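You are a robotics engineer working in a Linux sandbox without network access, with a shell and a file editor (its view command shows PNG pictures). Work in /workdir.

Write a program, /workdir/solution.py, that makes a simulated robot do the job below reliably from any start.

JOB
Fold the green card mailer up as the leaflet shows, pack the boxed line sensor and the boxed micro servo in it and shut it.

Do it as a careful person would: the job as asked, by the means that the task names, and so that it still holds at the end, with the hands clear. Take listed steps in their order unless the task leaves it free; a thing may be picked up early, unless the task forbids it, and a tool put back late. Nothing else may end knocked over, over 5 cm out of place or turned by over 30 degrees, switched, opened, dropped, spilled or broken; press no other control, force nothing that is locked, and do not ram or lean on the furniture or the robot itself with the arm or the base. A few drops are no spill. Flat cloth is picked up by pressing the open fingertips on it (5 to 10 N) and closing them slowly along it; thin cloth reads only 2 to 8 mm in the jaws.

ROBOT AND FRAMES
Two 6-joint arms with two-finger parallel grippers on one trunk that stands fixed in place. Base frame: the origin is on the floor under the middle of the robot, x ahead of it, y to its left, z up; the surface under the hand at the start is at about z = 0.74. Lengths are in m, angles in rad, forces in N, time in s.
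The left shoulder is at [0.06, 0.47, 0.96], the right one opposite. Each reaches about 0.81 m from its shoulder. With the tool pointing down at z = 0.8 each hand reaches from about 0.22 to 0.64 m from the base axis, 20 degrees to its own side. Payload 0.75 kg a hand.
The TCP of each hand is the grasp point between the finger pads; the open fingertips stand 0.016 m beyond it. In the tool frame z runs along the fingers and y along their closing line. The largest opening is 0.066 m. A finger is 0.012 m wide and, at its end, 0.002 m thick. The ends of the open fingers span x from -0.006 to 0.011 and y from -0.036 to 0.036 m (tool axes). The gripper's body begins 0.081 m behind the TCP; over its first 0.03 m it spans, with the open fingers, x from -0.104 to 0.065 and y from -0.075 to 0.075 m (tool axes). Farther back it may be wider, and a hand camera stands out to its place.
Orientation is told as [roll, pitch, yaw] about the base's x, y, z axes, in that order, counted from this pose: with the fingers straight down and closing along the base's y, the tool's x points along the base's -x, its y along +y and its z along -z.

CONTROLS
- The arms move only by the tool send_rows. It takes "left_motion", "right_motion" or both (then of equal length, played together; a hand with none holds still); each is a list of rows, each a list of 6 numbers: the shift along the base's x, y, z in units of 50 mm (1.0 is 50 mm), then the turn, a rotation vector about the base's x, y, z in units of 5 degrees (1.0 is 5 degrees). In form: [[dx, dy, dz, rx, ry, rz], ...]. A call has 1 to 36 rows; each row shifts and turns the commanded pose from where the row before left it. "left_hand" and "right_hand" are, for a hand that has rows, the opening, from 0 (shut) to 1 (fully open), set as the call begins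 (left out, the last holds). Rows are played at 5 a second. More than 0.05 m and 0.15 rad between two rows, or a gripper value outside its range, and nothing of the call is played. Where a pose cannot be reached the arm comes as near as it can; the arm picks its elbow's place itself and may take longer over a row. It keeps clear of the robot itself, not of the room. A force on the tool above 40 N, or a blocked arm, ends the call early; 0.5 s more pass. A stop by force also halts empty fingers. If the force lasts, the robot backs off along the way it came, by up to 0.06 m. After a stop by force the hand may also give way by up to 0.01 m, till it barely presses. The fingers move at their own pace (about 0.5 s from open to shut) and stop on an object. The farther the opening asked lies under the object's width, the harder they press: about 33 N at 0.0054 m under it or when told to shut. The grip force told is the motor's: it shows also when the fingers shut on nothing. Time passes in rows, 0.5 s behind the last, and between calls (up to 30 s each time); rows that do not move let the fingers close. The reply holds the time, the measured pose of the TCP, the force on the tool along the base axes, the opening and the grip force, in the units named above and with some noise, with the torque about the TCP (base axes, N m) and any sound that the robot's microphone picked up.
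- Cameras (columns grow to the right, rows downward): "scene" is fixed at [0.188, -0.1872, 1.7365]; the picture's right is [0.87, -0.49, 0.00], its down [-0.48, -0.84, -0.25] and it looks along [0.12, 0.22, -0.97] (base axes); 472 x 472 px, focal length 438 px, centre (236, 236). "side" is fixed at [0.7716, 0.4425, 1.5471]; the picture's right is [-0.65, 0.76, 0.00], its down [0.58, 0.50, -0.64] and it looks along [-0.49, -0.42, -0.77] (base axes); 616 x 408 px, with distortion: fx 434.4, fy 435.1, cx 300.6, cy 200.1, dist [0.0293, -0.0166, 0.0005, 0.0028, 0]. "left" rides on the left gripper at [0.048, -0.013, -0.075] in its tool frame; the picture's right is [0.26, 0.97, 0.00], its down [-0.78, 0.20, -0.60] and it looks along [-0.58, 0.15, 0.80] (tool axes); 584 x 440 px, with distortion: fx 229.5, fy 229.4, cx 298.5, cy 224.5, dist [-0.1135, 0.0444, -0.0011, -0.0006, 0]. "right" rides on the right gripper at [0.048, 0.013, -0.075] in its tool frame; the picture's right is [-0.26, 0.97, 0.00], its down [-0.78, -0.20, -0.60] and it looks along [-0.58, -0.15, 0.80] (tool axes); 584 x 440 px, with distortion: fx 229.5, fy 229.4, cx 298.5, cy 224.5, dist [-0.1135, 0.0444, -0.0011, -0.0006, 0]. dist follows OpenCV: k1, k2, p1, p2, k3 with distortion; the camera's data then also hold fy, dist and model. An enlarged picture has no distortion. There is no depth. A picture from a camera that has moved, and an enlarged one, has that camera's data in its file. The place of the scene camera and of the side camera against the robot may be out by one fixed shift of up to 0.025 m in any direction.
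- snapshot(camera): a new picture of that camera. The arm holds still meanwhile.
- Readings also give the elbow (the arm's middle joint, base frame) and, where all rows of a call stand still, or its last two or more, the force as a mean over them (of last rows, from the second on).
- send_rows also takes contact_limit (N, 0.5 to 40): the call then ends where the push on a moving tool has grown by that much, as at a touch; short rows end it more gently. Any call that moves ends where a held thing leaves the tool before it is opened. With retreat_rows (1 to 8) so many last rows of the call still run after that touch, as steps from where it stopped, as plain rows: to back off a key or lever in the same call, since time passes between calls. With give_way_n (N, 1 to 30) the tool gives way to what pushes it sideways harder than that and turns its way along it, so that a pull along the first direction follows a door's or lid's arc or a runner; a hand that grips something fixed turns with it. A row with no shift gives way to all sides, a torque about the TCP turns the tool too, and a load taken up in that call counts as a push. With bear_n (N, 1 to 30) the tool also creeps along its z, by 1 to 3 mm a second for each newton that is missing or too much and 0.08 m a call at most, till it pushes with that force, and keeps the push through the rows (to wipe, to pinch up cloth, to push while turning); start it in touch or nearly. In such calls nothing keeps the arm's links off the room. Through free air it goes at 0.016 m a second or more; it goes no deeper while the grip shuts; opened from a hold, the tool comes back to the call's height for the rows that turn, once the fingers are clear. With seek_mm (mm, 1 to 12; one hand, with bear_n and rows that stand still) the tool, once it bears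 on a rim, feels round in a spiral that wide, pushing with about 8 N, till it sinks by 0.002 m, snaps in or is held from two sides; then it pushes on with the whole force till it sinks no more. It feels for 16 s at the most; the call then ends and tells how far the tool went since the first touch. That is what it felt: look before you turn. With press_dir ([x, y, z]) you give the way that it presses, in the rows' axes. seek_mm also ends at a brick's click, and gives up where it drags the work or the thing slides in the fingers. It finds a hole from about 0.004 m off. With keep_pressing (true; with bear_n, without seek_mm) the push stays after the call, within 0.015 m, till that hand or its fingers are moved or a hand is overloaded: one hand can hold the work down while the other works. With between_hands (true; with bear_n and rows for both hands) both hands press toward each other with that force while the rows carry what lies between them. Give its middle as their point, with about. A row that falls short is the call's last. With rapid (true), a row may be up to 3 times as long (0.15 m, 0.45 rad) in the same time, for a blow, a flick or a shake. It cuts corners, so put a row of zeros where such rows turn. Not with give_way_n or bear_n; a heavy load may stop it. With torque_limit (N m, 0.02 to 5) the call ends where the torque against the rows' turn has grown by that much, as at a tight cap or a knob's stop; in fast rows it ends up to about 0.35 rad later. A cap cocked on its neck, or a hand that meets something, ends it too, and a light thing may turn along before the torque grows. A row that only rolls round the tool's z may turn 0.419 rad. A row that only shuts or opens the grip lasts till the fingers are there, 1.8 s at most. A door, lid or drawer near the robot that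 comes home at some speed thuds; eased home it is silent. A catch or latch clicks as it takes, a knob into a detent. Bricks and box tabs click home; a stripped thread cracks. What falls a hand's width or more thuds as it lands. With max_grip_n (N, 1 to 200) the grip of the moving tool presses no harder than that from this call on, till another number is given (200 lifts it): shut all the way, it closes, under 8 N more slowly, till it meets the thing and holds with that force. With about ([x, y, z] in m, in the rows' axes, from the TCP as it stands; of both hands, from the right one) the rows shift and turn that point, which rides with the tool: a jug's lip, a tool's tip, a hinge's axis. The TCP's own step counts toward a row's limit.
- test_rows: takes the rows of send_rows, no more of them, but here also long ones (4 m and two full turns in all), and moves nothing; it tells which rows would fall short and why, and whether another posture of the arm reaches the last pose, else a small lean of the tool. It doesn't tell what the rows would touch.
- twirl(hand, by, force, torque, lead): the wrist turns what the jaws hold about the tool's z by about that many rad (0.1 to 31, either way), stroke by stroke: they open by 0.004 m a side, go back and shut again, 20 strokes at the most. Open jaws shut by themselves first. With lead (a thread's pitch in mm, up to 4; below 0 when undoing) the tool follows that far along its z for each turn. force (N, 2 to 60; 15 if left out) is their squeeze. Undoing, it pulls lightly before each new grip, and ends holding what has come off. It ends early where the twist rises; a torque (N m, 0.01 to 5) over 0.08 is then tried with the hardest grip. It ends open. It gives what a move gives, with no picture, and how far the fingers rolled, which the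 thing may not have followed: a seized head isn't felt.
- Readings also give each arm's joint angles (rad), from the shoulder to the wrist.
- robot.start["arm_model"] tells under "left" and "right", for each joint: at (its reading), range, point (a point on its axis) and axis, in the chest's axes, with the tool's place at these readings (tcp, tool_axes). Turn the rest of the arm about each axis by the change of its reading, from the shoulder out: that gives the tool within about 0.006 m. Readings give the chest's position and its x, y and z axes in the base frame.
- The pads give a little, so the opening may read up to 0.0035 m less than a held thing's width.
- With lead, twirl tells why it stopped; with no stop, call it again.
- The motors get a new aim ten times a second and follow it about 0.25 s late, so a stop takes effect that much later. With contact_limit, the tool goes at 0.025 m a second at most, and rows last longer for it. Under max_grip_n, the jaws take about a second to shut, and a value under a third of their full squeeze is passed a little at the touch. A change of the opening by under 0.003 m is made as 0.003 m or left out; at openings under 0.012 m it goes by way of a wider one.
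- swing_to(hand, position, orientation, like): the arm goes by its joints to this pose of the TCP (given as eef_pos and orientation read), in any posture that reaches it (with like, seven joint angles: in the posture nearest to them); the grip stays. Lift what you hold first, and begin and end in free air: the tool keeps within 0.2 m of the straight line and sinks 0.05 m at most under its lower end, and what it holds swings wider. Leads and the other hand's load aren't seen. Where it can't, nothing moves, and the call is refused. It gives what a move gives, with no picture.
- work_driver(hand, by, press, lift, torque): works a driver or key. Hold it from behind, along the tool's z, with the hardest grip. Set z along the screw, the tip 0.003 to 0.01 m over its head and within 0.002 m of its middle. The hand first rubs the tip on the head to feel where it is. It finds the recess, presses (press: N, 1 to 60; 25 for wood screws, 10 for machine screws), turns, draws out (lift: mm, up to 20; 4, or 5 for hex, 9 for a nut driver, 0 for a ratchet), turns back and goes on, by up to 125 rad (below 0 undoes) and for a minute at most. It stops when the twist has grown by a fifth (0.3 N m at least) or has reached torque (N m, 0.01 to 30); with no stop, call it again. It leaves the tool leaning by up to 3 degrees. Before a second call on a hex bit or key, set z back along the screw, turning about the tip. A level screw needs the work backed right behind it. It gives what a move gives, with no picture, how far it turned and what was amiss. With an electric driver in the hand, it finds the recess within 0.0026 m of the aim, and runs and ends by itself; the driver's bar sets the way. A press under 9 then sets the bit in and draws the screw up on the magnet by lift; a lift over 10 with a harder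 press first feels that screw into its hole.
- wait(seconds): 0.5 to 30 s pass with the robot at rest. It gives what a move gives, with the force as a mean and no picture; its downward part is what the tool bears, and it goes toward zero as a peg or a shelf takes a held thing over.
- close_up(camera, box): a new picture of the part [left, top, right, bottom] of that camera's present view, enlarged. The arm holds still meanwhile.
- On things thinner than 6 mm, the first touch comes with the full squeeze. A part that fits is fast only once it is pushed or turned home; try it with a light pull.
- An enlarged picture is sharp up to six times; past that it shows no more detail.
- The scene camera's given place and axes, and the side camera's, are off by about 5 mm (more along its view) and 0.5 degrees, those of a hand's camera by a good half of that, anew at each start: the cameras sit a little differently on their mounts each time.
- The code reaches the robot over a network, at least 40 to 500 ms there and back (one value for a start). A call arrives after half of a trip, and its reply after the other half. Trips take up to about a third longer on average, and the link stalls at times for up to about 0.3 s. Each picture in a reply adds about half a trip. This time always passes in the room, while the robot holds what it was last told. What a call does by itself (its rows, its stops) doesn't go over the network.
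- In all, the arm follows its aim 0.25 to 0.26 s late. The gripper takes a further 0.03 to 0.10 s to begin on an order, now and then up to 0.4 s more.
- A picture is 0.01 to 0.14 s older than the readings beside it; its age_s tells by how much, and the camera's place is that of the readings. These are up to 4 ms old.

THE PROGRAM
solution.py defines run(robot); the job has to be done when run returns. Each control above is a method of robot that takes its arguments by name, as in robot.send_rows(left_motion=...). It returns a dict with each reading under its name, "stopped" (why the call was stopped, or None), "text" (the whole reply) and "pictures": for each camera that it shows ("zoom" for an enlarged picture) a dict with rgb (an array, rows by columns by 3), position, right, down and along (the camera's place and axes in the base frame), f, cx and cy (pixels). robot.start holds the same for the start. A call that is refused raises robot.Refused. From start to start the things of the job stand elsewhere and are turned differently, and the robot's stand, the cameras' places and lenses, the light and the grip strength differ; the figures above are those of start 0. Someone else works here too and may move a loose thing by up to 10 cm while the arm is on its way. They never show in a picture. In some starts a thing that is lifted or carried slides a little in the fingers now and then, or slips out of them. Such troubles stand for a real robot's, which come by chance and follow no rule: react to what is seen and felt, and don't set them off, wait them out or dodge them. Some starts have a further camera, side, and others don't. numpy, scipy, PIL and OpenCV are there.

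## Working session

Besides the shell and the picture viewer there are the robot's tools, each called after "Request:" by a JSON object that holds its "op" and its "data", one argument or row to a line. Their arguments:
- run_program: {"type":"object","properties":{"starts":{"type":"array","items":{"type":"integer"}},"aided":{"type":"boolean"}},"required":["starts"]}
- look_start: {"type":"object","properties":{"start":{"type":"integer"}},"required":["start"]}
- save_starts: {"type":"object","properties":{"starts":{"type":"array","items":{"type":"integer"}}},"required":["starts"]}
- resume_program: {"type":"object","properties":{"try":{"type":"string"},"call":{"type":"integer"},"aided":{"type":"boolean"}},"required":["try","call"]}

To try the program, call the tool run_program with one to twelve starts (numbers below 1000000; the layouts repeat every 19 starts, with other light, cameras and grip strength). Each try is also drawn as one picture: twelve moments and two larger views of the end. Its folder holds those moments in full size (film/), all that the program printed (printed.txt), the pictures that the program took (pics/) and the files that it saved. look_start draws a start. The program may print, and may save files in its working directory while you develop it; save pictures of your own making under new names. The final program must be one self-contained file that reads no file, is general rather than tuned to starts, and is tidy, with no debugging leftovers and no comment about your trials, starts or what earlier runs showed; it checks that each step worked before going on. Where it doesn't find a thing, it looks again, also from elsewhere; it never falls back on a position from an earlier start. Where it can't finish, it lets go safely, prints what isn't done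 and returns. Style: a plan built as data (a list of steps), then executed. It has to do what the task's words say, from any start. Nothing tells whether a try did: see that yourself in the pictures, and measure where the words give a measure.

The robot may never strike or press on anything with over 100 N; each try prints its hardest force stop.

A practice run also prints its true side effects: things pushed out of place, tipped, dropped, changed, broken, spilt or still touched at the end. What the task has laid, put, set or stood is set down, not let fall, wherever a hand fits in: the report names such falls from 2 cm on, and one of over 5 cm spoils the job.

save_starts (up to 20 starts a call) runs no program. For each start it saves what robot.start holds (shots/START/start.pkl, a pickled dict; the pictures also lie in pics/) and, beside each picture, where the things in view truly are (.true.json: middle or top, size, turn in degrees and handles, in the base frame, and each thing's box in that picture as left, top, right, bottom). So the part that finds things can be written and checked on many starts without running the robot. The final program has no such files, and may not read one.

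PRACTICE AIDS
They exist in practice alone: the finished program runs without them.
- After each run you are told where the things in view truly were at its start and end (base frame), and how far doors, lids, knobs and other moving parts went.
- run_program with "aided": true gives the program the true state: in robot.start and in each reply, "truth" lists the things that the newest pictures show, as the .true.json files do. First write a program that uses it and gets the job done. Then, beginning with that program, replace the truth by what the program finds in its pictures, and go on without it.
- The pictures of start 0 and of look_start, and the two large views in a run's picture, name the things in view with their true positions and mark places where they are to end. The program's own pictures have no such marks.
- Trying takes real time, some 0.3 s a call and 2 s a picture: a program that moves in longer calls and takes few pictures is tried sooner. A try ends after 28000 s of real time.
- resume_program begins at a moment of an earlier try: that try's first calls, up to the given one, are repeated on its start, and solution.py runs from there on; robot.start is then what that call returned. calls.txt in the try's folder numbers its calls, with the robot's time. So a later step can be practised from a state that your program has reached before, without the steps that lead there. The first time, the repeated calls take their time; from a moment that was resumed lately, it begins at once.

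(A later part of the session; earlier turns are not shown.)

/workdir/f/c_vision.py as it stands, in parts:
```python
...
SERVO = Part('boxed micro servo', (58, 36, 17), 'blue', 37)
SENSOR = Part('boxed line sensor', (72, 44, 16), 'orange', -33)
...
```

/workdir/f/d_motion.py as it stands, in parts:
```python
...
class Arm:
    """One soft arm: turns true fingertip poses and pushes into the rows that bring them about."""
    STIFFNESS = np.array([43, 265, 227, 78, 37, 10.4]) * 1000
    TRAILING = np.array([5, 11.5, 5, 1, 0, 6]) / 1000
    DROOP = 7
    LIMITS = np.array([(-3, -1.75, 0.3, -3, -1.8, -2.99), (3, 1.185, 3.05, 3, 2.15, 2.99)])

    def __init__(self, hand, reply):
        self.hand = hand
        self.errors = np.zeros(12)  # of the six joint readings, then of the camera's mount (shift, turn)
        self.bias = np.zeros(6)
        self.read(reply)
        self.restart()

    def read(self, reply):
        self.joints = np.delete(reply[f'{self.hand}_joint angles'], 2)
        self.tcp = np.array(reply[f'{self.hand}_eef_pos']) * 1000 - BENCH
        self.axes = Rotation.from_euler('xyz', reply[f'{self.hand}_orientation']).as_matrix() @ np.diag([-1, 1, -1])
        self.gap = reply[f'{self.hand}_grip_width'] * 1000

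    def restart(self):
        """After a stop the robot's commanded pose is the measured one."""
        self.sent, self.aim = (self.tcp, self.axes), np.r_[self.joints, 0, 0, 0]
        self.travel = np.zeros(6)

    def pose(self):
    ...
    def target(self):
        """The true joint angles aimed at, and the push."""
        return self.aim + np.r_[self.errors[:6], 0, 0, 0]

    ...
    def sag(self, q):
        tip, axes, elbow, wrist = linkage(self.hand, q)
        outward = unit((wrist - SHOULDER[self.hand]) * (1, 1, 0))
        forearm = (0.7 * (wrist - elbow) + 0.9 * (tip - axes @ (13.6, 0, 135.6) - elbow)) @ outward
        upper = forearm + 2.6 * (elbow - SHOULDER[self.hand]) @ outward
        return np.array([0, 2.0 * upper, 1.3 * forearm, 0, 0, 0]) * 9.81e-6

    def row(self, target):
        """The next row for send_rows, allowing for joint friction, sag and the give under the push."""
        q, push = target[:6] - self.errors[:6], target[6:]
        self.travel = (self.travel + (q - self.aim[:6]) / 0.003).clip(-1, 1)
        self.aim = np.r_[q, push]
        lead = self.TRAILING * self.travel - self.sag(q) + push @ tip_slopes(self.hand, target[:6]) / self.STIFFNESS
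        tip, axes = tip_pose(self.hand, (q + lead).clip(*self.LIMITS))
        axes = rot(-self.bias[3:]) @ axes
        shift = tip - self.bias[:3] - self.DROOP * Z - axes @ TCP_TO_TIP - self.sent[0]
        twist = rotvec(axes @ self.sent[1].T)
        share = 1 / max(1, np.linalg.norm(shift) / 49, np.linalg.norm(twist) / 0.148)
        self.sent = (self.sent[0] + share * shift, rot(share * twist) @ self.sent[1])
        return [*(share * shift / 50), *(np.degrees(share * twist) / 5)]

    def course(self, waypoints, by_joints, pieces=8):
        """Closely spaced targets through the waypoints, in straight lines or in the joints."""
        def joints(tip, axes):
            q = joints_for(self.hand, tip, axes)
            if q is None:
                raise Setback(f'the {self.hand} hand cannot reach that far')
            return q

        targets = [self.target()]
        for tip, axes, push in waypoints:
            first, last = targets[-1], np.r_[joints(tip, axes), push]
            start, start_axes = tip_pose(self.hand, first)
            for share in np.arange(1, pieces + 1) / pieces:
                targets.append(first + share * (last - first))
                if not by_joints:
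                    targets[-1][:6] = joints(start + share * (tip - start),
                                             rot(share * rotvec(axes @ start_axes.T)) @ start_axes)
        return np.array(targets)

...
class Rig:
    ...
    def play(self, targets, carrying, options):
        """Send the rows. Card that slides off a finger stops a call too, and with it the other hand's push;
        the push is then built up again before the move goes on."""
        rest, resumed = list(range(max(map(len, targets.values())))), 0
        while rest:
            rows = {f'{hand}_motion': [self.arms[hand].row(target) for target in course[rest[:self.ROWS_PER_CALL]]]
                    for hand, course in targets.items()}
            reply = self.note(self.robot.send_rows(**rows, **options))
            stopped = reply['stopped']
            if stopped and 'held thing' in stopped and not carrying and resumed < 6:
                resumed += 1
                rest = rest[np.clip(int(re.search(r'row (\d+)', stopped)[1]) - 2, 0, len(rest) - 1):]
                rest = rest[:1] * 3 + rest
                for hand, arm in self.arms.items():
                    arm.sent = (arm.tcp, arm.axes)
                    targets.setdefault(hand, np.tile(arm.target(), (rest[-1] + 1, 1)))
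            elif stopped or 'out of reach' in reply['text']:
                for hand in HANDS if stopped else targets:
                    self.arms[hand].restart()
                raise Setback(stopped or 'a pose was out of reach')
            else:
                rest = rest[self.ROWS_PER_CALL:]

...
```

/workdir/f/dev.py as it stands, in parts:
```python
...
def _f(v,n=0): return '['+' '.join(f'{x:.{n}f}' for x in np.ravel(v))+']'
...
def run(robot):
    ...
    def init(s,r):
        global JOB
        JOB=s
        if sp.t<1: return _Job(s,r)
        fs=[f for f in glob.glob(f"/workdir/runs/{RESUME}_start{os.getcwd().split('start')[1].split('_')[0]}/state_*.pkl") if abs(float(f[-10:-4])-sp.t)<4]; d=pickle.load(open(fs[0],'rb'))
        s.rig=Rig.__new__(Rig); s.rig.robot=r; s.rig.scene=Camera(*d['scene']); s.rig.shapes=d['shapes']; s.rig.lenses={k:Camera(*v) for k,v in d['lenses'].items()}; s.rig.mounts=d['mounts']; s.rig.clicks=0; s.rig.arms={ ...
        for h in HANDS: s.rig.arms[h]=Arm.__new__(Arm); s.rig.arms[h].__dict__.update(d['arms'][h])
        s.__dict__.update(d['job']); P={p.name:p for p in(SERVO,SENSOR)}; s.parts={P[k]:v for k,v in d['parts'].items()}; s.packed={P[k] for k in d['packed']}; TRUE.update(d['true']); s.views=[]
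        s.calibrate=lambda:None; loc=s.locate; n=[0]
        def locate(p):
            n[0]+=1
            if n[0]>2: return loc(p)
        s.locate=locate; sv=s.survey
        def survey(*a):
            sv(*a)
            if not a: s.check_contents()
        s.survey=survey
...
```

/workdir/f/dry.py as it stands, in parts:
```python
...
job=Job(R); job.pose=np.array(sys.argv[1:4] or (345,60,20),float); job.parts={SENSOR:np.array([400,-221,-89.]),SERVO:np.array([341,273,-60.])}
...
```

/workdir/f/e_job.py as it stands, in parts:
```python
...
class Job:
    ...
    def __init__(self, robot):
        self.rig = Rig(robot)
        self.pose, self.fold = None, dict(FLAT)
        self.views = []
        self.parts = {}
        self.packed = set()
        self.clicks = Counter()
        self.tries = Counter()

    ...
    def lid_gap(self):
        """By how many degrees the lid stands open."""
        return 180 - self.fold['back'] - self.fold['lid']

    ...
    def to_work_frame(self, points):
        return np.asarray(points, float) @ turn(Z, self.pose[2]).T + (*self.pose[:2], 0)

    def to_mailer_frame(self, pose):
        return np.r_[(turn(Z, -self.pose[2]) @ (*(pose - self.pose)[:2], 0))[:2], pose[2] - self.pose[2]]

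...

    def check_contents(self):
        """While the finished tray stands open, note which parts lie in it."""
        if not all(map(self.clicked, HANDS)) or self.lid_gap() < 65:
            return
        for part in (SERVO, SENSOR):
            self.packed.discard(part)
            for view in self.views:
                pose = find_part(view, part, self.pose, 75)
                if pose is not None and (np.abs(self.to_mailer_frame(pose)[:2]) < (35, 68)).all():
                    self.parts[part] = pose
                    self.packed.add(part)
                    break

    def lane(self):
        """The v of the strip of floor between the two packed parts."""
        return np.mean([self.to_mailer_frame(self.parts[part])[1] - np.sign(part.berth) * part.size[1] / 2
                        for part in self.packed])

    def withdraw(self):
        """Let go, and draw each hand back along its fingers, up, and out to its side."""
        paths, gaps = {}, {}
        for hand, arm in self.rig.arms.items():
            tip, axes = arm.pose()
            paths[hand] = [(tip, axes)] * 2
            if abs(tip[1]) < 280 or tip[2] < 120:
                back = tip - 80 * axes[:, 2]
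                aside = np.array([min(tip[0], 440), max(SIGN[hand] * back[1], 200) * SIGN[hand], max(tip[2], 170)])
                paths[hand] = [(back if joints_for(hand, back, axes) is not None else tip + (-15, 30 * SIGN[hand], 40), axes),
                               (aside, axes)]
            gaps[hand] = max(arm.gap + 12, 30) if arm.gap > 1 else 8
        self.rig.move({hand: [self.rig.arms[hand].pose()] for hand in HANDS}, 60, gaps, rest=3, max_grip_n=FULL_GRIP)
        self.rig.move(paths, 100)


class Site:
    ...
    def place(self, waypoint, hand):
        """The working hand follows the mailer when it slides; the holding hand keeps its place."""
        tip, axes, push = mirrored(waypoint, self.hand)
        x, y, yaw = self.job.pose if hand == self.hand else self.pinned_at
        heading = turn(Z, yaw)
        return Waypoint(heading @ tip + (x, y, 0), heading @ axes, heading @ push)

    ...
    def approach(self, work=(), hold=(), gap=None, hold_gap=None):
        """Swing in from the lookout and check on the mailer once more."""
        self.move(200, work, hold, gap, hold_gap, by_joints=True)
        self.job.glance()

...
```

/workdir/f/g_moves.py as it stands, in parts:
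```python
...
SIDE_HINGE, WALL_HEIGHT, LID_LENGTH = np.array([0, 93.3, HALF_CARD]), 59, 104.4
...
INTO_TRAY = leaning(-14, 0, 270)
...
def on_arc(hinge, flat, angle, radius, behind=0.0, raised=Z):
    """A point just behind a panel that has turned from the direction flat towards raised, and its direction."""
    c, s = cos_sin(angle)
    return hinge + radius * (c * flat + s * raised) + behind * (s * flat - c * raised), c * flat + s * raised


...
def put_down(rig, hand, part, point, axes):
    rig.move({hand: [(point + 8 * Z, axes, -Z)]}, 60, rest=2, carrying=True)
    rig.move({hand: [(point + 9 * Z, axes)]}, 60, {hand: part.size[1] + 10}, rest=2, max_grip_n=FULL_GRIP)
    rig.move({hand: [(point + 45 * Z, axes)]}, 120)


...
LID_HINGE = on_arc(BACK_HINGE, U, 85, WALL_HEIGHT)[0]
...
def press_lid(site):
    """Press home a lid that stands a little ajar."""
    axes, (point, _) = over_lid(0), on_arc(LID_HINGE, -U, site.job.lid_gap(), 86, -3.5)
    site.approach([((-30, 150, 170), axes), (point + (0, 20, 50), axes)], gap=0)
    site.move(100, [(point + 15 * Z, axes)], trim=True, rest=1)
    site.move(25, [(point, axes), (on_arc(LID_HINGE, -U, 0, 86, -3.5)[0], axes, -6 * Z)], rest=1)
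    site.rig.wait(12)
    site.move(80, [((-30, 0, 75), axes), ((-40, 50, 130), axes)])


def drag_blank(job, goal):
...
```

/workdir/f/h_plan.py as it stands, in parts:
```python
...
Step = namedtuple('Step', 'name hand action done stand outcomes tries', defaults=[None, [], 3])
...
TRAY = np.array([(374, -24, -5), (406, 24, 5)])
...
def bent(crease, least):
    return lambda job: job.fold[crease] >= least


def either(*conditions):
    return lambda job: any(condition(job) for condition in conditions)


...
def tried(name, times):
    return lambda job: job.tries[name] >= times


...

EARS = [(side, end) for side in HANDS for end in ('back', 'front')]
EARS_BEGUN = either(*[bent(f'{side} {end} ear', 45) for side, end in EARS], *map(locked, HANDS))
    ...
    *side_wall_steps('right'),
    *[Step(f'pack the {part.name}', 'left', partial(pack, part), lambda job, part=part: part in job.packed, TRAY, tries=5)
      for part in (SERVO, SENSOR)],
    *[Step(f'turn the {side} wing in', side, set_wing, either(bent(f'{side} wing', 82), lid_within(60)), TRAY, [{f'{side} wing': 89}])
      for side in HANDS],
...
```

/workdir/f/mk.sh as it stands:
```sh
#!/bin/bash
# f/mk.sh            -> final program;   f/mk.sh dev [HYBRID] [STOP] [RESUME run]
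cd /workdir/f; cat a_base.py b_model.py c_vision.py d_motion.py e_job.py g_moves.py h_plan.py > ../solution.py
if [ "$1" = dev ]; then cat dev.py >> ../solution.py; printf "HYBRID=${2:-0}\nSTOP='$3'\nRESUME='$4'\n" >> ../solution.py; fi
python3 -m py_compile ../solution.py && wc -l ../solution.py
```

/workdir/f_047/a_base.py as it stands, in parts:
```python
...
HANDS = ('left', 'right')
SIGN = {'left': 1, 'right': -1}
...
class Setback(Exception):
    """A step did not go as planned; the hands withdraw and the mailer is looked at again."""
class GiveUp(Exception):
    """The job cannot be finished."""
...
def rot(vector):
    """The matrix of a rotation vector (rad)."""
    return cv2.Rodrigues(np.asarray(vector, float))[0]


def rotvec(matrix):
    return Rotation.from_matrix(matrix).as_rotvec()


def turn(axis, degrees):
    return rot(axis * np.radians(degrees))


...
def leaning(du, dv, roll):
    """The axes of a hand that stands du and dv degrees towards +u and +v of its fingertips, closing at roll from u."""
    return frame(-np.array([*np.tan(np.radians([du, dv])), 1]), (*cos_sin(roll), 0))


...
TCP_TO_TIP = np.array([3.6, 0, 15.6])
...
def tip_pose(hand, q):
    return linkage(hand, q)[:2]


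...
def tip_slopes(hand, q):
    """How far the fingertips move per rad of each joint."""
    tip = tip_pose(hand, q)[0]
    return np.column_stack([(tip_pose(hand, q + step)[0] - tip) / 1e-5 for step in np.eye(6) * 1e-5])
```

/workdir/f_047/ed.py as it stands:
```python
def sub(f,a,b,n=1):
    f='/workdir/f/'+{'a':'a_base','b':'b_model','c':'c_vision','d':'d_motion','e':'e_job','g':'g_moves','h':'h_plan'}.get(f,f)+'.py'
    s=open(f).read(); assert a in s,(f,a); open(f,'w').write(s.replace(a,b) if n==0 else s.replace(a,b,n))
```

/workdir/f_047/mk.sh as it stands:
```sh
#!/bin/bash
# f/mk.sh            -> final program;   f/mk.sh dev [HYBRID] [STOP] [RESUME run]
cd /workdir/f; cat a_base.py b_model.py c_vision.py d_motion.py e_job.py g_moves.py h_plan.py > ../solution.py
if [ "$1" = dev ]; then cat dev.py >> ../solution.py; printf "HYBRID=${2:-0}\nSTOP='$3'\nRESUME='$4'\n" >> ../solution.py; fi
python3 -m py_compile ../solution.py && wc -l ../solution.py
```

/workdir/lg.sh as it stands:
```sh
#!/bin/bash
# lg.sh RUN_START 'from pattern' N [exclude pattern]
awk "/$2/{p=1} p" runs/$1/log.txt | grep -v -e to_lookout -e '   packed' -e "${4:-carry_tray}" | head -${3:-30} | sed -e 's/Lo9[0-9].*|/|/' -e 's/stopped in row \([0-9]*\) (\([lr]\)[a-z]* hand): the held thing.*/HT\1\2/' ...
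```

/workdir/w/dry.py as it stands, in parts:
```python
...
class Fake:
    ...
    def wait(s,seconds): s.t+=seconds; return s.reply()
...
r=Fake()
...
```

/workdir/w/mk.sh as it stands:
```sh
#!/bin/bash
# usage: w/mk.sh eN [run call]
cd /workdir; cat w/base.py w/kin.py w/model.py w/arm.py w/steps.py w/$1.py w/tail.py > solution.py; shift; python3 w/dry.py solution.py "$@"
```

```bash
cd /workdir/f; cat > /tmp/e1.py <<'EOF'
from ed import sub
sub('d','''    DROOP = 7
''','')
sub('d','''        """After a stop the robot's commanded pose is the measured one."""
        self.sent, self.aim = (self.tcp, self.axes), np.r_[self.joints, 0, 0, 0]
        self.travel = np.zeros(6)
''','''        """At the start and after a stop the arm rests where it is, without any push."""
        self.aim, self.travel = np.r_[self.joints, 0, 0, 0], np.zeros(6)
        self.sent = self.command()
''')
s=open('d_motion.py').read(); a=s.index('    def row(self'); b=s.index('    def course(')
s=s[:a]+'''    def command(self):
        """The TCP pose that brings about the aim, allowing for joint friction, sag and the give under the push."""
        q, push = self.aim[:6], self.aim[6:]
        lead = self.TRAILING * self.travel - self.sag(q) + push @ tip_slopes(self.hand, self.target()[:6]) / self.STIFFNESS
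        tip, axes = tip_pose(self.hand, (q + lead).clip(*self.LIMITS))
        axes = rot(-self.bias[3:]) @ axes
        return tip - self.bias[:3] - axes @ TCP_TO_TIP, axes

    def row(self, target):
        """The next row for send_rows on the way to this target."""
        aim = target - np.r_[self.errors[:6], 0, 0, 0]
        self.travel = (self.travel + (aim - self.aim)[:6] / 0.003).clip(-1, 1)
        self.aim = aim
        tcp, axes = self.command()
        shift, twist = tcp - self.sent[0], rotvec(axes @ self.sent[1].T)
        share = 1 / max(1, np.linalg.norm(shift) / 49, np.linalg.norm(twist) / 0.148)
        self.sent = (self.sent[0] + share * shift, rot(share * twist) @ self.sent[1])
        return [*(share * shift / 50), *(np.degrees(share * twist) / 5)]

'''+s[b:]
open('d_motion.py','w').write(s)
sub('d','''                    arm.sent = (arm.tcp, arm.axes)
                    targets.setdefault(hand, np.tile(arm.target(), (rest[-1] + 1, 1)))
''','''                    targets.setdefault(hand, np.tile(arm.target(), (rest[-1] + 1, 1)))
                    arm.restart()
''')
EOF
PYTHONPATH=. python3 /tmp/e1.py; grep -n "^def " g_moves.py; sed -n '/^def pick_up/,/^LEDGE/p' g_moves.py; grep -n -B1 -A3 "^SERVO\|^SENSOR\|^Part" *.py | head -20; sed -n '/^def find_part/,$p' c_vision.py
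```

```text
10:def pad(point, axes, finger, gap, push=(0, 0, 0)):
15:def on_arc(hinge, flat, angle, radius, behind=0.0, raised=Z):
21:def sweep(waypoint_at, start, end, count=4):
25:def pin(u, v, axes, force):
30:def raise_wing(site):
56:def on_wing(front, back, wing, slew=0, depth=28):
64:def cranking(hinge, front, back, wing, slew, pull, drive):
70:def crease_walls(site):
98:def behind_lid(angle, radius, v, rise, lean, twist):
106:def set_back_wall(site):
129:def set_front_wall(site):
151:def set_ear(end, site):
182:def nudge_front_wall(site):
194:def raise_side(site):
233:def roll_side(site):
282:def seat_tabs(site):
291:def grasp_axes(hand, pose):
300:def pick_up(job, part):
321:def put_down(rig, hand, part, point, axes):
327:def set_aside(part, site):
336:def pack(part, site):
350:def set_wing(site):
386:def over_lid(tip_forward):
390:def hold_ledge(site, work):
399:def crease_tuck(site):
418:def shut_lid(site):
460:def press_lid(site):
470:def drag_blank(job, goal):
506:def carry_tray(job, goal):
def pick_up(job, part):
    """Find a part, look at it again from close by, and grip it. Returns the hand and the part's pose."""
    rig, pose = job.rig, job.locate(part)
    hand = 'left' if pose[1] > 0 else 'right'
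    for _ in range(3):
        axes = grasp_axes(hand, pose)
        rig.move({hand: [(np.r_[pose[:2], 75] + 62 * axes[:, 0], axes)]}, 220, {hand: FULL_GAP}, rest=1, by_joints=True)
        guess, pose = pose, find_part(rig.look(hand), part, pose, 110)
        if pose is None:
            raise Setback(f'the {part.name} is no longer there')
        if np.linalg.norm((pose - guess)[:2]) < 15:
            break
    job.parts[part], axes = pose, grasp_axes(hand, pose)
    rig.move({hand: [(np.r_[pose[:2], 45], axes), (np.r_[pose[:2], 30], axes)]}, 120, trim=True, rest=1)
    rig.move({hand: [(np.r_[pose[:2], 6], axes)]}, 50, rest=1)
    rig.move({hand: [(np.r_[pose[:2], 6], axes)]}, 50, {hand: 0}, rest=5, max_grip_n=25)
    if abs(rig.arms[hand].gap - part.size[1] + 1) > 3.5:
        raise Setback(f'the {part.name} is not between the fingers')
    return hand, pose


def put_down(rig, hand, part, point, axes):
    rig.move({hand: [(point + 8 * Z, axes, -Z)]}, 60, rest=2, carrying=True)
    rig.move({hand: [(point + 9 * Z, axes)]}, 60, {hand: part.size[1] + 10}, rest=2, max_grip_n=FULL_GRIP)
    rig.move({hand: [(point + 45 * Z, axes)]}, 120)


def set_aside(part, site):
    """Carry a part, just above the bench, out of the way of the flaps and the hands."""
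    hand, pose = pick_up(site.job, part)
    axes, place = site.rig.arms[hand].pose()[1], np.array([np.clip(pose[0], 370, 400), 375 * SIGN[hand], 0])
    site.rig.move({hand: [(np.r_[pose[:2], 15], axes), (place + 15 * Z, axes)]}, 100, carrying=True)
    put_down(site.rig, hand, part, place - 3 * Z, axes)
    site.job.locate(part)


def pack(part, site):
    """Lay a part in its half of the tray, lengthwise from front to back."""
    job, rig = site.job, site.rig
    hand, pose = pick_up(job, part)
    site, v, axes = Site(job, hand, 0), part.berth * SIGN[hand], INTO_TRAY
    gripped = rig.arms[hand].pose()[1]
    rig.move({hand: [(np.r_[pose[:2], 95], gripped)]}, 120, carrying=True)
    site.move(150, [((-15, 160, 100), axes), ((-10, v, 100), axes), ((-2, v, 80), axes)], trim=True, rest=1, carrying=True)
    site.move(60, [((1, v, 40), axes)], carrying=True)
    berth = site.place(((2, v, 0), axes), hand)
    put_down(rig, hand, part, berth.tip, berth.axes)
    site.move(150, [((-12, v, 100), axes), ((-30, 160, 140), axes)])


def set_wing(site):
    """Push a wing of the upright lid round with one finger, then squeeze it against the lid between both."""
    job, gap, on_floor = site.job, 60, leaning(-14, -14, 270)
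    lane = SIGN[site.hand] * job.lane() + 4
    drive = 3 if site.bend('wing') < 45 else 1

    def side_on(slew):
        return turn(Z, slew) @ leaning(0, 54, 0)

    def on_wing_at(angle, slew, force=0.0, u=58, radius=39):
        point, direction = on_arc(np.array([u, 81.85, 112]), V, angle, radius, 1.5, -U)
        return pad(point, side_on(slew), -1, gap, force * np.cross(Z, direction))

    site.approach([((60, 230, 150), side_on(0)), ((110, 210, 125), side_on(0))],
                  [((-40, -190, 150), leaning(-10, -10, 240)), ((-24, lane, 100), on_floor)], gap, 0)
    site.move(120, [pad((100, 165, 112), side_on(0), -1, gap)], [((-2, lane, 28), on_floor)], trim=True, rest=1)
    site.move(50, [on_wing_at(-25, -8, 0, 68)], pin(-2, lane, on_floor, 20))
    site.move(40, [on_wing_at(0, -6, 0.5), on_wing_at(22, 0, drive, 52, 42), on_wing_at(42, 0, drive, 52, 42)], rest=1)
    site.move(60, [on_wing_at(62, 0, 1.5, 52, 41), on_wing_at(80, 0, 1, 54), on_wing_at(100, -4, 1),
                   on_wing_at(132, -10, 1, 60, 40)], rest=1)
    corner = np.array([55, 49, 112])
    site.move(50, [(corner + (4, 2, 0), side_on(-10))], gap=40, rest=1)
    site.move(50, [(corner, side_on(-10))], gap=23, rest=2)
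    site.rig.wait(10)
    site.move(80, [(corner, side_on(-10))], gap=50, rest=1)
    site.move(80, [(corner + (-10, 75, 10), side_on(-10))])
    site.move(150, [((20, 160, 130), side_on(-10)), ((-10, 200, 140), side_on(-10))],
              [((-2, lane, 8), on_floor), ((-26, lane, 95), on_floor), ((-60, -60, 120), on_floor)])


LID_HINGE = on_arc(BACK_HINGE, U, 85, WALL_HEIGHT)[0]
LEDGE, ON_LEDGE = np.array([0, -89.5, 67]), leaning(0, -78, 180)
c_vision.py-252-
c_vision.py:253:Part = namedtuple('Part', 'name size colour berth')
c_vision.py:254:SERVO = Part('boxed micro servo', (58, 36, 17), 'blue', 37)
c_vision.py:255:SENSOR = Part('boxed line sensor', (72, 44, 16), 'orange', -33)
c_vision.py-256-
c_vision.py-257-
c_vision.py-258-def find_part(view, part, centre, span, cell=1.5):
def find_part(view, part, centre, span, cell=1.5):
    """The (x, y, yaw) of a boxed part that lies within span of the centre, or None."""
    length, width, height = part.size
    ticks = np.arange(-span - length, span + length, cell)
    x, y = np.meshgrid(centre[0] + ticks, centre[1] + ticks)
    pixels = np.float32(view.camera.project(np.dstack([x, y, np.full_like(x, height / 2 + 1)])) - 0.5)
    red, green, blue = cv2.split(cv2.remap(view.rgb, pixels, None, cv2.INTER_LINEAR) + 8)
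    tint, warm = np.log(red / blue), (red > green) & (green > blue) & (red > 100)
    bench = np.where(warm, tint, np.median(tint[warm]) if warm.any() else 0.7)
    bench = cv2.medianBlur(np.uint8((bench * 100).clip(0, 255)), 2 * int(75 / cell) + 1) / 100
    if part.colour == 'blue':
        coloured = np.float32((blue > 1.3 * red) & (blue > 1.15 * green) & (blue > 70))
    else:
        excess = np.float32((tint - bench.clip(0, min(np.median(bench), 0.95) + 0.15)) * (red > 1.15 * green) * (red > 85))
        strongest = cv2.dilate(cv2.blur(excess, (int(8 / cell),) * 2), np.ones((int(100 / cell),) * 2))
        coloured = ((excess - np.maximum(0.05, 0.4 * strongest - 0.07)) / 0.15).clip(0, 1)
    coloured = cv2.morphologyEx(coloured, cv2.MORPH_CLOSE, np.ones((int(8 / cell),) * 2))
    label = (tint < 0.5 * bench) & (np.minimum(red, blue) > 0.8 * green) & (green > 110)
    label &= cv2.blur(coloured, (int(24 / cell),) * 2) > 0.04
    evidence = np.where(np.maximum(np.maximum(red, green), blue) < 60, 0, np.maximum(coloured, 0.8 * label) - 0.35)
    density = cv2.blur(coloured, (int(width / cell),) * 2) * cv2.dilate(np.float32(label), np.ones((int(24 / cell),) * 2))
    density[np.maximum(abs(x - centre[0]), abs(y - centre[1])) > span] = 0
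    if density.max() < 0.08:
        return None
    corners = np.array([(1, 1), (1, -1), (-1, -1), (-1, 1)]) * (length, width) / 2

    def score(pose):
        outline = (corners @ turn(Z, pose[2])[:2, :2].T + pose[:2] - (x[0, 0], y[0, 0])) / cell
        mask = cv2.fillPoly(np.zeros(x.shape, np.uint8), [np.int32(outline * 16)], 1, shift=4)
        return cv2.mean(evidence, mask)[0]

    seed = density.argmax()
    pose = max((climb(score, (x.flat[seed], y.flat[seed], yaw), (8, 8, 12), 3) for yaw in (0, 45, 90, 135)), key=score)
    return pose if score(pose) > 0.1 else None
```

```bash
cd /workdir; for d in runs/047_start* runs/048_start*; do echo -n "${d#runs/} "; awk '/STEP turn the left wing/{print last; exit} /   packed/{last=$0}' $d/log.txt | tr -d "'{}" | tr '\n' ' '; grep -h "Setback while trying to \(pack\|set the\)" $d/log.txt | cut -c30-110 | tr '\n' ';'; echo; done; sed -n '/^def grasp_axes/,/^def pick_up/p' f/g_moves.py; grep -n "^INTO_TRAY" f/*.py
```

```text
047_start0    packed line sensor: [3 -34 1], micro servo: [12 40 4] 
047_start1    packed line sensor: [9 -30 -0], micro servo: [12 40 3] 
047_start10    packed line sensor: [7 -35 1], micro servo: [8 37 1]  set the boxed line sensor aside: the boxed line sensor is not between the finger;
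047_start13    packed line sensor: [7 -32 1], micro servo: [13 38 1] 
047_start14  set the boxed micro servo aside: the boxed micro servo is not between the finger; pack the boxed micro servo: the boxed micro servo is no longer there; pack the boxed micro servo: the boxed micro servo is no longer there; pack the boxed micro servo: the boxed micro servo is no longer there; pack the boxed micro servo: the boxed micro servo is no longer there;
047_start16    packed micro servo: [7 40 2], line sensor: [12 -33 0] 
047_start17  pack the boxed micro servo: the boxed micro servo is no longer there; pack the boxed micro servo: the boxed micro servo is no longer there; pack the boxed micro servo: the boxed micro servo is no longer there; pack the boxed micro servo: the boxed micro servo is no longer there;
047_start18  pack the boxed micro servo: the boxed micro servo is no longer there; pack the boxed micro servo: the boxed micro servo is no longer there; pack the boxed micro servo: the left hand cannot reach that far;
047_start3  pack the boxed micro servo: the boxed micro servo is not between the fingers; pack the boxed micro servo: the boxed micro servo is no longer there; pack the boxed micro servo: the boxed micro servo is no longer there; pack the boxed micro servo: the boxed micro servo is no longer there;
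047_start4    packed micro servo: [12 40 3], line sensor: [10 -30 -0] 
047_start6  pack the boxed micro servo: the boxed micro servo is no longer there; pack the boxed micro servo: the boxed micro servo is no longer there; pack the boxed micro servo: the boxed micro servo is no longer there; pack the boxed micro servo: the boxed micro servo is no longer there;
047_start8    packed line sensor: [14 -31 -0], micro servo: [9 37 1] 
048_start21    packed line sensor: [4 -35 1], micro servo: [8 40 2] 
048_start23    packed line sensor: [7 -33 2], micro servo: [9 38 0] 
048_start24    packed line sensor: [9 -34 -1], micro servo: [8 38 0]  set the boxed line sensor aside: the boxed line sensor is not between the finger;
048_start27    packed line sensor: [9 -33 0], micro servo: [8 38 0] 
048_start30    packed micro servo: [12 40 1], line sensor: [2 -29 1]  pack the boxed line sensor: the boxed line sensor is not between the fingers;
048_start31    packed line sensor: [7 -32 1], micro servo: [10 39 1] 
def grasp_axes(hand, pose):
    """Closing across the part, whichever way round is easier on the wrist."""
    def strain(axes):
        joints = joints_for(hand, np.r_[pose[:2], 90], axes)
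        return np.inf if joints is None else abs(joints[5] + 0.9)

    return min((turn(Z, pose[2] + half) @ INTO_TRAY for half in (0, 180)), key=strain)


def pick_up(job, part):
f/g_moves.py:7:INTO_TRAY = leaning(-14, 0, 270)
```

```bash
cd /workdir/f; cat > /tmp/e1.py <<'EOF'
from ed import sub
sub('e','''        self.packed = set()
''','''        self.packed = {}
''')
s=open('e_job.py').read(); a=s.index('    def check_contents(self'); b=s.index('    def withdraw(')
s=s[:a]+'''    def check_contents(self):
        """While the finished tray stands open, note where in it the parts lie. Turned-in wings may hide them."""
        if not all(map(self.clicked, HANDS)) or self.lid_gap() < 65:
            return
        if max(self.fold['left wing'], self.fold['right wing']) < 45:
            self.packed = {}
        for part in (SERVO, SENSOR):
            for view in self.views:
                pose = find_part(view, part, self.pose, 75)
                if pose is not None and (np.abs(self.to_mailer_frame(pose)[:2]) < (38, 70)).all():
                    self.packed[part] = self.to_mailer_frame(pose)
                    break

    def stowed(self, part):
        """Whether a packed part is clear of the tuck flap, the wings and the lane down the middle."""
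        u, v = footprint(part, self.packed[part]).T
        return u.min() > -45 and np.abs(v).max() < 75 and (np.sign(part.berth) * (v - 4)).min() > 6

    def lane(self):
        """The v of the strip of floor between the two packed parts."""
        servo, sensor = (footprint(part, self.packed[part])[:, 1] for part in (SERVO, SENSOR))
        return (servo.min() + sensor.max()) / 2

'''+s[b:]
open('e_job.py','w').write(s)
sub('c','''def find_part(view''','''def footprint(part, pose):
    corners = np.array([(1, 1), (1, -1), (-1, -1), (-1, 1)]) * part.size[:2] / 2
    return corners @ turn(Z, pose[2])[:2, :2].T + pose[:2]


def find_part(view''')
sub('c','''    corners = np.array([(1, 1), (1, -1), (-1, -1), (-1, 1)]) * (length, width) / 2

    def score(pose):
        outline = (corners @ turn(Z, pose[2])[:2, :2].T + pose[:2] - (x[0, 0], y[0, 0])) / cell
''','''
    def score(pose):
        outline = (footprint(part, pose) - (x[0, 0], y[0, 0])) / cell
''')
sub('g','''    rig.move({hand: [(np.r_[pose[:2], 45], axes), (np.r_[pose[:2], 30], axes)]}, 120, trim=True, rest=1)
    rig.move({hand: [(np.r_[pose[:2], 6], axes)]}, 50, rest=1)
    rig.move({hand: [(np.r_[pose[:2], 6], axes)]}, 50, {hand: 0}, rest=5, max_grip_n=25)
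    if abs(rig.arms[hand].gap - part.size[1] + 1) > 3.5:
        raise Setback(f'the {part.name} is not between the fingers')
    return hand, pose
''','''    grip(rig, hand, part, np.r_[pose[:2], 0], axes)
    return hand, pose


def grip(rig, hand, part, point, axes):
    rig.move({hand: [(point + 45 * Z, axes), (point + 30 * Z, axes)]}, 120, trim=True, rest=1)
    rig.move({hand: [(point + 6 * Z, axes)]}, 50, rest=1)
    rig.move({hand: [(point + 6 * Z, axes)]}, 50, {hand: 0}, rest=5, max_grip_n=25)
    if abs(rig.arms[hand].gap - part.size[1] + 1) > 3.5:
        raise Setback(f'the {part.name} is not between the fingers')
''')
sub('g','''    site.move(60, [((1, v, 40), axes)], carrying=True)
    berth = site.place(((2, v, 0), axes), hand)
    put_down(rig, hand, part, berth.tip, berth.axes)
    site.move(150, [((-12, v, 100), axes), ((-30, 160, 140), axes)])
''','''    site.move(60, [((-1, v, 40), axes)], carrying=True)
    lay_in_berth(part, site)


def lay_in_berth(part, site):
    v = part.berth * SIGN[site.hand]
    berth = site.place(((-1, v, 0), INTO_TRAY), site.hand)
    put_down(site.rig, site.hand, part, berth.tip, berth.axes)
    site.move(150, [((-12, v, 100), INTO_TRAY), ((-30, 160, 140), INTO_TRAY)])


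def restow(part, site):
    """Move a part that has come to lie askew or in the way to its place in the tray."""
    u, v, yaw = site.job.packed[part] * (1, SIGN[site.hand], SIGN[site.hand])
    axes = leaning(-14, 0, 270 + (yaw + 70) % 180 - 70)
    site.approach([((-30, 160, 140), INTO_TRAY), ((u - 18, v, 100), axes)], gap=part.size[1] + 14)
    spot = site.place(((u, v, 2), axes), site.hand)
    grip(site.rig, site.hand, part, spot.tip, spot.axes)
    site.move(50, [((u, v, 30), axes), ((-1, part.berth * SIGN[site.hand], 30), INTO_TRAY)], carrying=True)
    lay_in_berth(part, site)
''')
sub('g','''    site.move(25, [(point, axes), (on_arc(LID_HINGE, -U, 0, 86, -3.5)[0], axes, -6 * Z)], rest=1)
    site.rig.wait(12)
''','''    site.move(25, [(point, axes), (on_arc(LID_HINGE, -U, 0, 86, -3.5)[0], axes, -6 * Z)], rest=1)
    site.rig.wait(12)
    if site.arm.pose()[0][2] > WALL_HEIGHT + 11:
        raise GiveUp('something keeps the lid from going home')
''')
sub('h','''EARS = [''','''def packing_steps(part):
    side, move = 'left' if part.berth > 0 else 'right', f'move the {part.name} clear of the flaps'
    return [Step(f'pack the {part.name}', side, partial(pack, part), lambda job: part in job.packed, TRAY, tries=5),
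            Step(move, side, partial(restow, part),
                 either(lambda job: part in job.packed and job.stowed(part), tried(move, 3), bent('left wing', 45)), TRAY)]


EARS = [''')
sub('h','''    *[Step(f'pack the {part.name}', 'left', partial(pack, part), lambda job, part=part: part in job.packed, TRAY, tries=5)
      for part in (SERVO, SENSOR)],
''','''    *packing_steps(SERVO),
    *packing_steps(SENSOR),
''')
EOF
PYTHONPATH=. python3 /tmp/e1.py; grep -n "WALL_HEIGHT *=" *.py; grep -n "packed" dev.py dry.py margins.py | cut -c1-260; ls ../runs/048_start24/ | head -5; grep -n "STEP pack\|STEP turn the left wing" -B2 ../runs/048_start24/log.txt | cut -c1-100;  head -3 ../runs/048_start24/calls.txt
```

```text
dev.py:58:    d={k:v for k,v in job.__dict__.items() if k not in('rig','views','parts','packed','calibrate','locate','survey')}
dev.py:59:    pickle.dump({'job':d,'parts':{p.name:v for p,v in job.parts.items()},'packed':[p.name for p in job.packed],'scene':tuple(job.rig.scene),'arms':{h:a.__dict__ for h,a in job.rig.arms.items()},'true':TRUE,'shapes':job.rig.shapes,'lenses':{k:tuple(v)
dev.py:60:    if job.packed: log('   packed',{p.name[6:]:_f(job.to_mailer_frame(job.parts[p])) for p in job.packed})
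dev.py:92:        s.__dict__.update(d['job']); P={p.name:p for p in(SERVO,SENSOR)}; s.parts={P[k]:v for k,v in d['parts'].items()}; s.packed={P[k] for k in d['packed']}; TRUE.update(d['true']); s.views=[]
dry.py:51:    if CUR[0].startswith('pack'): p=SERVO if 'servo' in CUR[0] else SENSOR; s.packed.add(p); s.parts[p]=np.r_[s.to_work_frame((5,p.berth,0))[:2],0]
calls.txt
film
film.png
log.txt
pics
248-  705 to_lookout:789 l[-62 319 214]e[2 -1 4]F[3 -2 1]g66 r[-58 -297 213]e[2 3 3]F[2 1 -1]g66 M[3
249-704.7 SURVEY [399.4 -7.5 -0.1] q0.82 F86 B90 lid3 Lo90 Lt84 Li95 Lfe90 Lbe90 Lw5 Ro90 Rt84 Ri95 
250:STEP pack the boxed micro servo 0
--
265-741.5 SURVEY [398.9 -6.2 -0.6] q0.82 F86 B90 lid3 Lo90 Lt84 Li95 Lfe90 Lbe90 Lw6 Ro90 Rt84 Ri95 
266-   packed {'micro servo': '[8 38 1]'}
267:STEP pack the boxed line sensor 0
--
282-776.5 SURVEY [398.7 -7.8 -0.2] q0.86 F86 B90 Lo90 Lt84 Li95 Lfe90 Lbe90 Lw6 Ro90 Rt84 Ri95 Rfe90
283-   packed {'line sensor': '[9 -34 -1]', 'micro servo': '[8 38 0]'}
284:STEP turn the left wing in 0
1 3.7 s send_rows
2 4.0 s close_up
3 4.8 s close_up
```

```bash
cd /workdir/f; python3 - <<'EOF'
s=open('dev.py').read()
s=s.replace("'packed':[p.name for p in job.packed]","'packed':{p.name:v for p,v in job.packed.items()}")
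s=s.replace("_f(job.to_mailer_frame(job.parts[p])) for p in job.packed","_f(v) for p,v in job.packed.items()")
s=s.replace("s.packed={P[k] for k in d['packed']};","s.packed={P[k]:np.array([4.,P[k].berth,0]) for k in d['packed']};")
s=s.replace("s.rig.arms[h].__dict__.update(d['arms'][h])","s.rig.arms[h].__dict__.update(d['arms'][h]); s.rig.arms[h].read(r.start); s.rig.arms[h].restart()")
s+='''
if os.path.exists('/workdir/MISPLACE'):
    _lay=lay_in_berth; _seen=set()
    def lay_in_berth(part,site):
        if part in _seen: return _lay(part,site)
        _seen.add(part); v=part.berth*SIGN[site.hand]
        u,v,yaw=(-14,v,8) if part is SENSOR else (-8,v-14,-35)
        axes=leaning(-14,0,270+yaw); site.move(60,[((u,v,30),axes)],carrying=True)
        b=site.place(((u,v,0),axes),site.hand); put_down(site.rig,site.hand,part,b.tip,b.axes)
        site.move(150, [((-12, v, 100), INTO_TRAY), ((-30, 160, 140), INTO_TRAY)])
'''
open('dev.py','w').write(s)
s=open('dry.py').read()
s=s.replace("s.packed.add(p); s.parts[p]=np.r_[s.to_work_frame((5,p.berth,0))[:2],0]","s.packed[p]=np.array([-14.,p.berth,15])\n    if CUR[0].startswith('move the'): p=SERVO if 'servo' in CUR[0] else SENSOR; s.packed[p]=np.array([4.,p.berth,0])")
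open('dry.py','w').write(s)
EOF
grep -n "WALL_HEIGHT" b_model.py | head -2; touch ../MISPLACE; ./mk.sh dev 0 '' '048'; python3 /tmp/dbg.py 349 2 1 2>&1 | tail -6; awk '$2>698 && $2<706' ../runs/048_start24/calls.txt; ls ../runs/048_start24/state_070*
```

```text
1828 ../solution.py
Setback while trying to move the boxed micro servo clear of the flaps: the boxed micro servo is not between the fingers
    grip:318 lfinger-front=5
Setback while trying to pack the boxed line sensor: the boxed line sensor is not between the fingers
Setback while trying to move the boxed line sensor clear of the flaps: the boxed line sensor is not between the fingers
    set_wing:385 lrail-left wing=8
sim time 908
309 700.8 s send_rows
310 704.7 s send_rows
311 705.0 s close_up
312 705.5 s close_up
../runs/048_start24/state_0704.7.pkl
```

Request:
{"op": "resume_program", "data": {
  "try": "048_start24",
  "call": 310,
  "aided": true
}}

```text
start 24: the program ran to its end; ended at 967 s after 123 calls; force stops 0; side effects: none; picture: runs/054_start24/film.png
truly, at the start (base frame, m): green card mailer middle [0.344, 0.042, 0.741], turned -119.0 degrees; boxed line sensor middle [0.4, -0.221, 0.748], turned -89.0 degrees; green card mailer inside top [0.348, 0.04, 0.743], turned -119.0 degrees; boxed micro servo middle [0.437, 0.369, 0.748], turned -115.0 degrees; green card mailer right back ear middle [0.36, -0.097, 0.741], turned to 0.0 degrees (shut 90.0, open 0.0); green card mailer right outer wall middle [0.284, -0.065, 0.741], turned to -0.0 degrees (shut 90.0, open 0.0); green card mailer right wall top middle [0.268, -0.094, 0.741], turned to 0.0 degrees (shut 90.0, open 0.0); green card mailer right inner wall middle [0.252, -0.122, 0.741], turned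 to 0.0 degrees (shut 90.0, open 0.0); green card mailer right lid wing middle [0.438, -0.13, 0.741], turned to 0.0 degrees (shut 90.0, open 0.0); green card mailer back wall middle [0.417, 0.001, 0.741], turned to -0.0 degrees (shut 90.0, open 0.0); green card mailer left front ear middle [0.329, 0.181, 0.741], turned to -0.0 degrees (shut 90.0, open 0.0); green card mailer right front ear middle [0.217, -0.017, 0.741], turned to -0.0 degrees (shut 90.0, open 0.0); green card mailer left wall top middle [0.421, 0.178, 0.741], turned to 0.0 degrees (shut 90.0, open 0.0); green card mailer left inner wall middle [0.437, 0.206, 0.741], turned to 0.0 degrees (shut 90.0, open 0.0); green card mailer left outer wall middle [0.405, 0.149, 0.741], turned to -0.0 degrees (shut 90.0, open 0.0); green card mailer lid middle [0.488, -0.04, 0.741], turned to -0.0 degrees (shut 90.0, open 0.0)
truly, at the end (base frame, m): green card mailer middle [0.376, -0.007, 0.741], turned -90.0 degrees; boxed line sensor middle [0.372, -0.042, 0.751], turned -6.0 degrees; green card mailer inside top [0.38, -0.007, 0.743], turned -90.0 degrees; boxed micro servo middle [0.375, 0.032, 0.751], turned -180.0 degrees; green card mailer right wall top middle [0.375, -0.098, 0.801], turned to 81.6 degrees (shut 90.0, open 0.0); green card mailer right front ear middle [0.343, -0.097, 0.772], turned to 89.4 degrees (shut 90.0, open 0.0); green card mailer right outer wall middle [0.375, -0.101, 0.771], turned to 89.6 degrees (shut 90.0, open 0.0); green card mailer left wall top middle [0.376, 0.083, 0.801], turned to 84.9 degrees (shut 90.0, open 0.0); green card mailer right inner wall middle [0.375, -0.094, 0.773], turned to 97.7 degrees (shut 90.0, open 0.0); green card mailer right lid wing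 middle [0.376, -0.089, 0.777], turned to 92.0 degrees (shut 90.0, open 0.0); green card mailer right back ear middle [0.405, -0.098, 0.769], turned to 89.5 degrees (shut 90.0, open 0.0); green card mailer left front ear middle [0.343, 0.083, 0.772], turned to 89.4 degrees (shut 90.0, open 0.0); green card mailer left outer wall middle [0.376, 0.086, 0.771], turned to 89.5 degrees (shut 90.0, open 0.0); green card mailer left inner wall middle [0.376, 0.079, 0.772], turned to 94.4 degrees (shut 90.0, open 0.0); green card mailer left lid wing middle [0.376, 0.073, 0.777], turned to 93.5 degrees (shut 90.0, open 0.0); green card mailer left back ear middle [0.405, 0.083, 0.769], turned to 89.5 degrees (shut 90.0, open 0.0)
truly, parts that move: green card mailer right back ear turns from 90 (shut) to 0 (open) degrees: 0 at the start, -60.5 to 152 on the way, 89.5 at the end; green card mailer right outer wall turns from 90 (shut) to 0 (open) degrees: -0 at the start, -0.5 to 91 on the way, 89.6 at the end; green card mailer right wall top turns from 90 (shut) to 0 (open) degrees: 0 at the start, -1.1 to 98.7 on the way, 81.6 at the end; green card mailer right inner wall turns from 90 (shut) to 0 (open) degrees: 0 at the start, 0 to 109.4 on the way, 97.7 at the end; green card mailer right lid wing turns from 90 (shut) to 0 (open) degrees: 0 at the start, 0 to 158.9 on the way, 92 at the end; green card mailer back wall turns from 90 (shut) to 0 (open) degrees: -0 at the start, -0.1 to 157.2 on the way, 91.3 at the end; green card mailer left front ear turns from 90 (shut) to 0 (open) degrees: -0 at the start, -48.4 to 153.3 on the way, 89.4 at the end; green card mailer right front ear turns from 90 (shut) to 0 (open) degrees: -0 at the start, -48.4 to 154.8 on the way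, 89.4 at the end
The mailer is folded, packed and shut.
t 965.4 {'set the boxed line sensor aside': 2, 'square the mailer up': 2}
```

```bash
cd /workdir; d=$(ls runs | grep _start24 | tail -1); grep -e STEP -e '   packed' -e PRINT -e restow -e 'grip:' runs/$d/log.txt | cut -c1-120; ./lg.sh $d 'STEP crease the tuck' 30 "carry_tray\|hold_ledge"
```

```text
STEP pack the boxed micro servo 0
  719 grip:1321 l[39 375 29]e[-1 3 -1]F[1 1 0]g66 M[396 -6 0]  
  720 grip:1322 l[34 375 4]e[-6 2 -2]F[-3 1 2]g66 M[396 -6 0]  
  723 grip:1323 l[37 374 4]e[-4 2 -2]F[-1 1 0]g35 M[396 -6 0]  
   packed {'micro servo': '[8 17 -35]'}
   packed {'micro servo': '[8 17 -35]'}
STEP move the boxed micro servo clear of the flaps 0
  750 restow:1366 l[-10 17 99]e[-0 -0 -1]F[-3 5 0]g50 M[383 -4 3] F85 B91 
  752 grip:1321 l[10 17 33]e[2 -0 1]F[-3 5 2]g50 M[383 -4 3] F85 B91 
  753 grip:1322 l[11 17 10]e[3 0 2]F[-0 2 3]g50 M[383 -4 3] F85 B91 
  756 grip:1323 l[11 18 10]e[3 1 2]F[-2 4 2]g36 M[383 -4 3] F85 B91 
  758 restow:1369 l[2 38 28]e[3 2 -2]F[4 -6 -2]g36 M[383 -4 3] F85 B91 
   packed {'micro servo': '[0 40 -2]'}
   packed {'micro servo': '[0 40 -2]'}
STEP pack the boxed line sensor 0
  780 grip:1321 r[-30 -377 31]e[-6 -0 1]F[-2 -2 2]g66 M[382 0 2]  
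  782 grip:1322 r[-26 -377 5]e[-2 -1 -1]F[-2 -1 1]g66 M[382 0 2]  
  785 grip:1323 r[-25 -377 5]e[-1 -1 -1]F[-2 -1 1]g43 M[382 0 2]  
   packed {'micro servo': '[2 40 0]', 'line sensor': '[-1 -34 -6]'}
   packed {'micro servo': '[2 40 0]', 'line sensor': '[-1 -34 -6]'}
STEP turn the left wing in 0
   packed {'micro servo': '[2 39 -0]', 'line sensor': '[-2 -34 -6]'}
STEP turn the right wing in 0
   packed {'micro servo': '[2 40 0]', 'line sensor': '[-1 -34 -6]'}
STEP crease the tuck flap 0
   packed {'micro servo': '[1 39 -0]', 'line sensor': '[-2 -34 -6]'}
STEP shut the lid 0
   packed {'micro servo': '[1 39 -0]', 'line sensor': '[-2 -34 -6]'}
PRINT The mailer is folded, packed and shut.
PRINT t 965.4 {'set the boxed line sensor aside': 2, 'square the mailer up': 2}
STEP crease the tuck flap 0
  890 crease_tuck:1431 r[58 -11 256]e[2 -1 -2]F[-4 -4 -2]g59 l[1 111 112]e[1 1 -3]F[-2 1 2]g0 M[376 -7 0] F85 B91 
  898 crease_tuck:1433 r[57 -1 176]e[-1 -1 -1]F[-0 0 2]g59 M[376 -7 0] F85 B91 
  900 crease_tuck:1434 r[46 4 175]e[-5 4 -0]F[-1 -1 2]g8 M[376 -7 0]/2 F85 B91 lid3 tk24 Lt85 Li95 
  906 crease_tuck:1435 r[44 2 168]e[-2 2 1]F[0 4 -2]g7 M[376 -7 0] F85 B91 lid4 tk74 Lt85 Li95 HT10r
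  909 crease_tuck:1436 r[51 -3 169]e[0 -3 -5]F[1 -0 -2]g6 M[376 -7 0] F85 B91 tk40 Lt85 Li95 
  910 crease_tuck:1437 r[14 -0 218]e[-3 -0 -3]F[1 1 -1]g24 M[376 -7 0] F85 B91 tk40 Lt85 Li95 
  913 crease_tuck:1438 r[-21 -149 241]e[-1 1 1]F[2 3 0]g24 l[1 130 112]e[1 -0 -3]F[3 -1 -2]g0 M[376 -7 0] F85 B91 tk40 Lt85 Li95 
917.2 SURVEY [379.1 -8.3 0.0] q0.82 F86 B92 tk40 | dpose[3.1 -1.3 0.0] 
STEP shut the lid 0
  924 shut_lid:1464 r[44 -11 251]e[-1 -1 -4]F[-4 -5 -2]g61 l[1 112 112]e[1 2 -3]F[-2 1 2]g0 M[376 -7 0] F85 B91 tk40 
  932 shut_lid:1466 r[36 -0 157]e[-1 -0 2]F[-5 -3 5]g61 M[376 -7 0] F85 B91 lid10 tk101 
  934 shut_lid:1468 r[31 1 146]e[-2 1 0]F[-0 -0 4]g39 M[376 -7 0] F85 B91 lid3 tk121 
  937 shut_lid:1473 r[-27 3 76]e[-5 3 1]F[-3 -0 6]g40 M[376 -7 0] F85 B91 lid67 tk116 
  938 shut_lid:1475 r[-29 3 68]e[-7 3 0]F[-3 -0 6]g40 M[377 -7 0] F85 B91 lid74 tk113 
  942 shut_lid:1476 r[-38 -1 75]e[-0 -1 -1]F[0 -2 3]g40 M[376 -7 0] F85 B91 lid77 tk98 HT7r
  944 shut_lid:1477 r[-45 -3 62]e[2 -3 -2]F[0 -1 8]g39 M[376 -7 0] F85 B91 lid91 tk88 
  957 shut_lid:1478 M[376 -7 0] F85 B91 lid91 tk88 
  959 shut_lid:1479 r[-49 -41 128]e[1 -1 -2]F[3 3 -1]g39 M[376 -7 0] F85 B91 lid91 tk88 
  961 shut_lid:1480 l[3 132 113]e[3 2 -2]F[2 -1 -3]g0 M[376 -7 0] F85 B91 lid91 tk88 
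965.4 SURVEY [378.3 -8.9 -0.5] q0.86 F86 B92 lid83 tk90 | dpose[2.3 -1.9 -0.5] Rw:92/86 Lw:94/89
PRINT The mailer is folded, packed and shut.
PRINT t 965.4 {'set the boxed line sensor aside': 2, 'square the mailer up': 2}
```

```bash
cd /workdir; rm MISPLACE; f/mk.sh dev 0 '' ''; cp -r f f_055
```

```text
1828 ../solution.py
```

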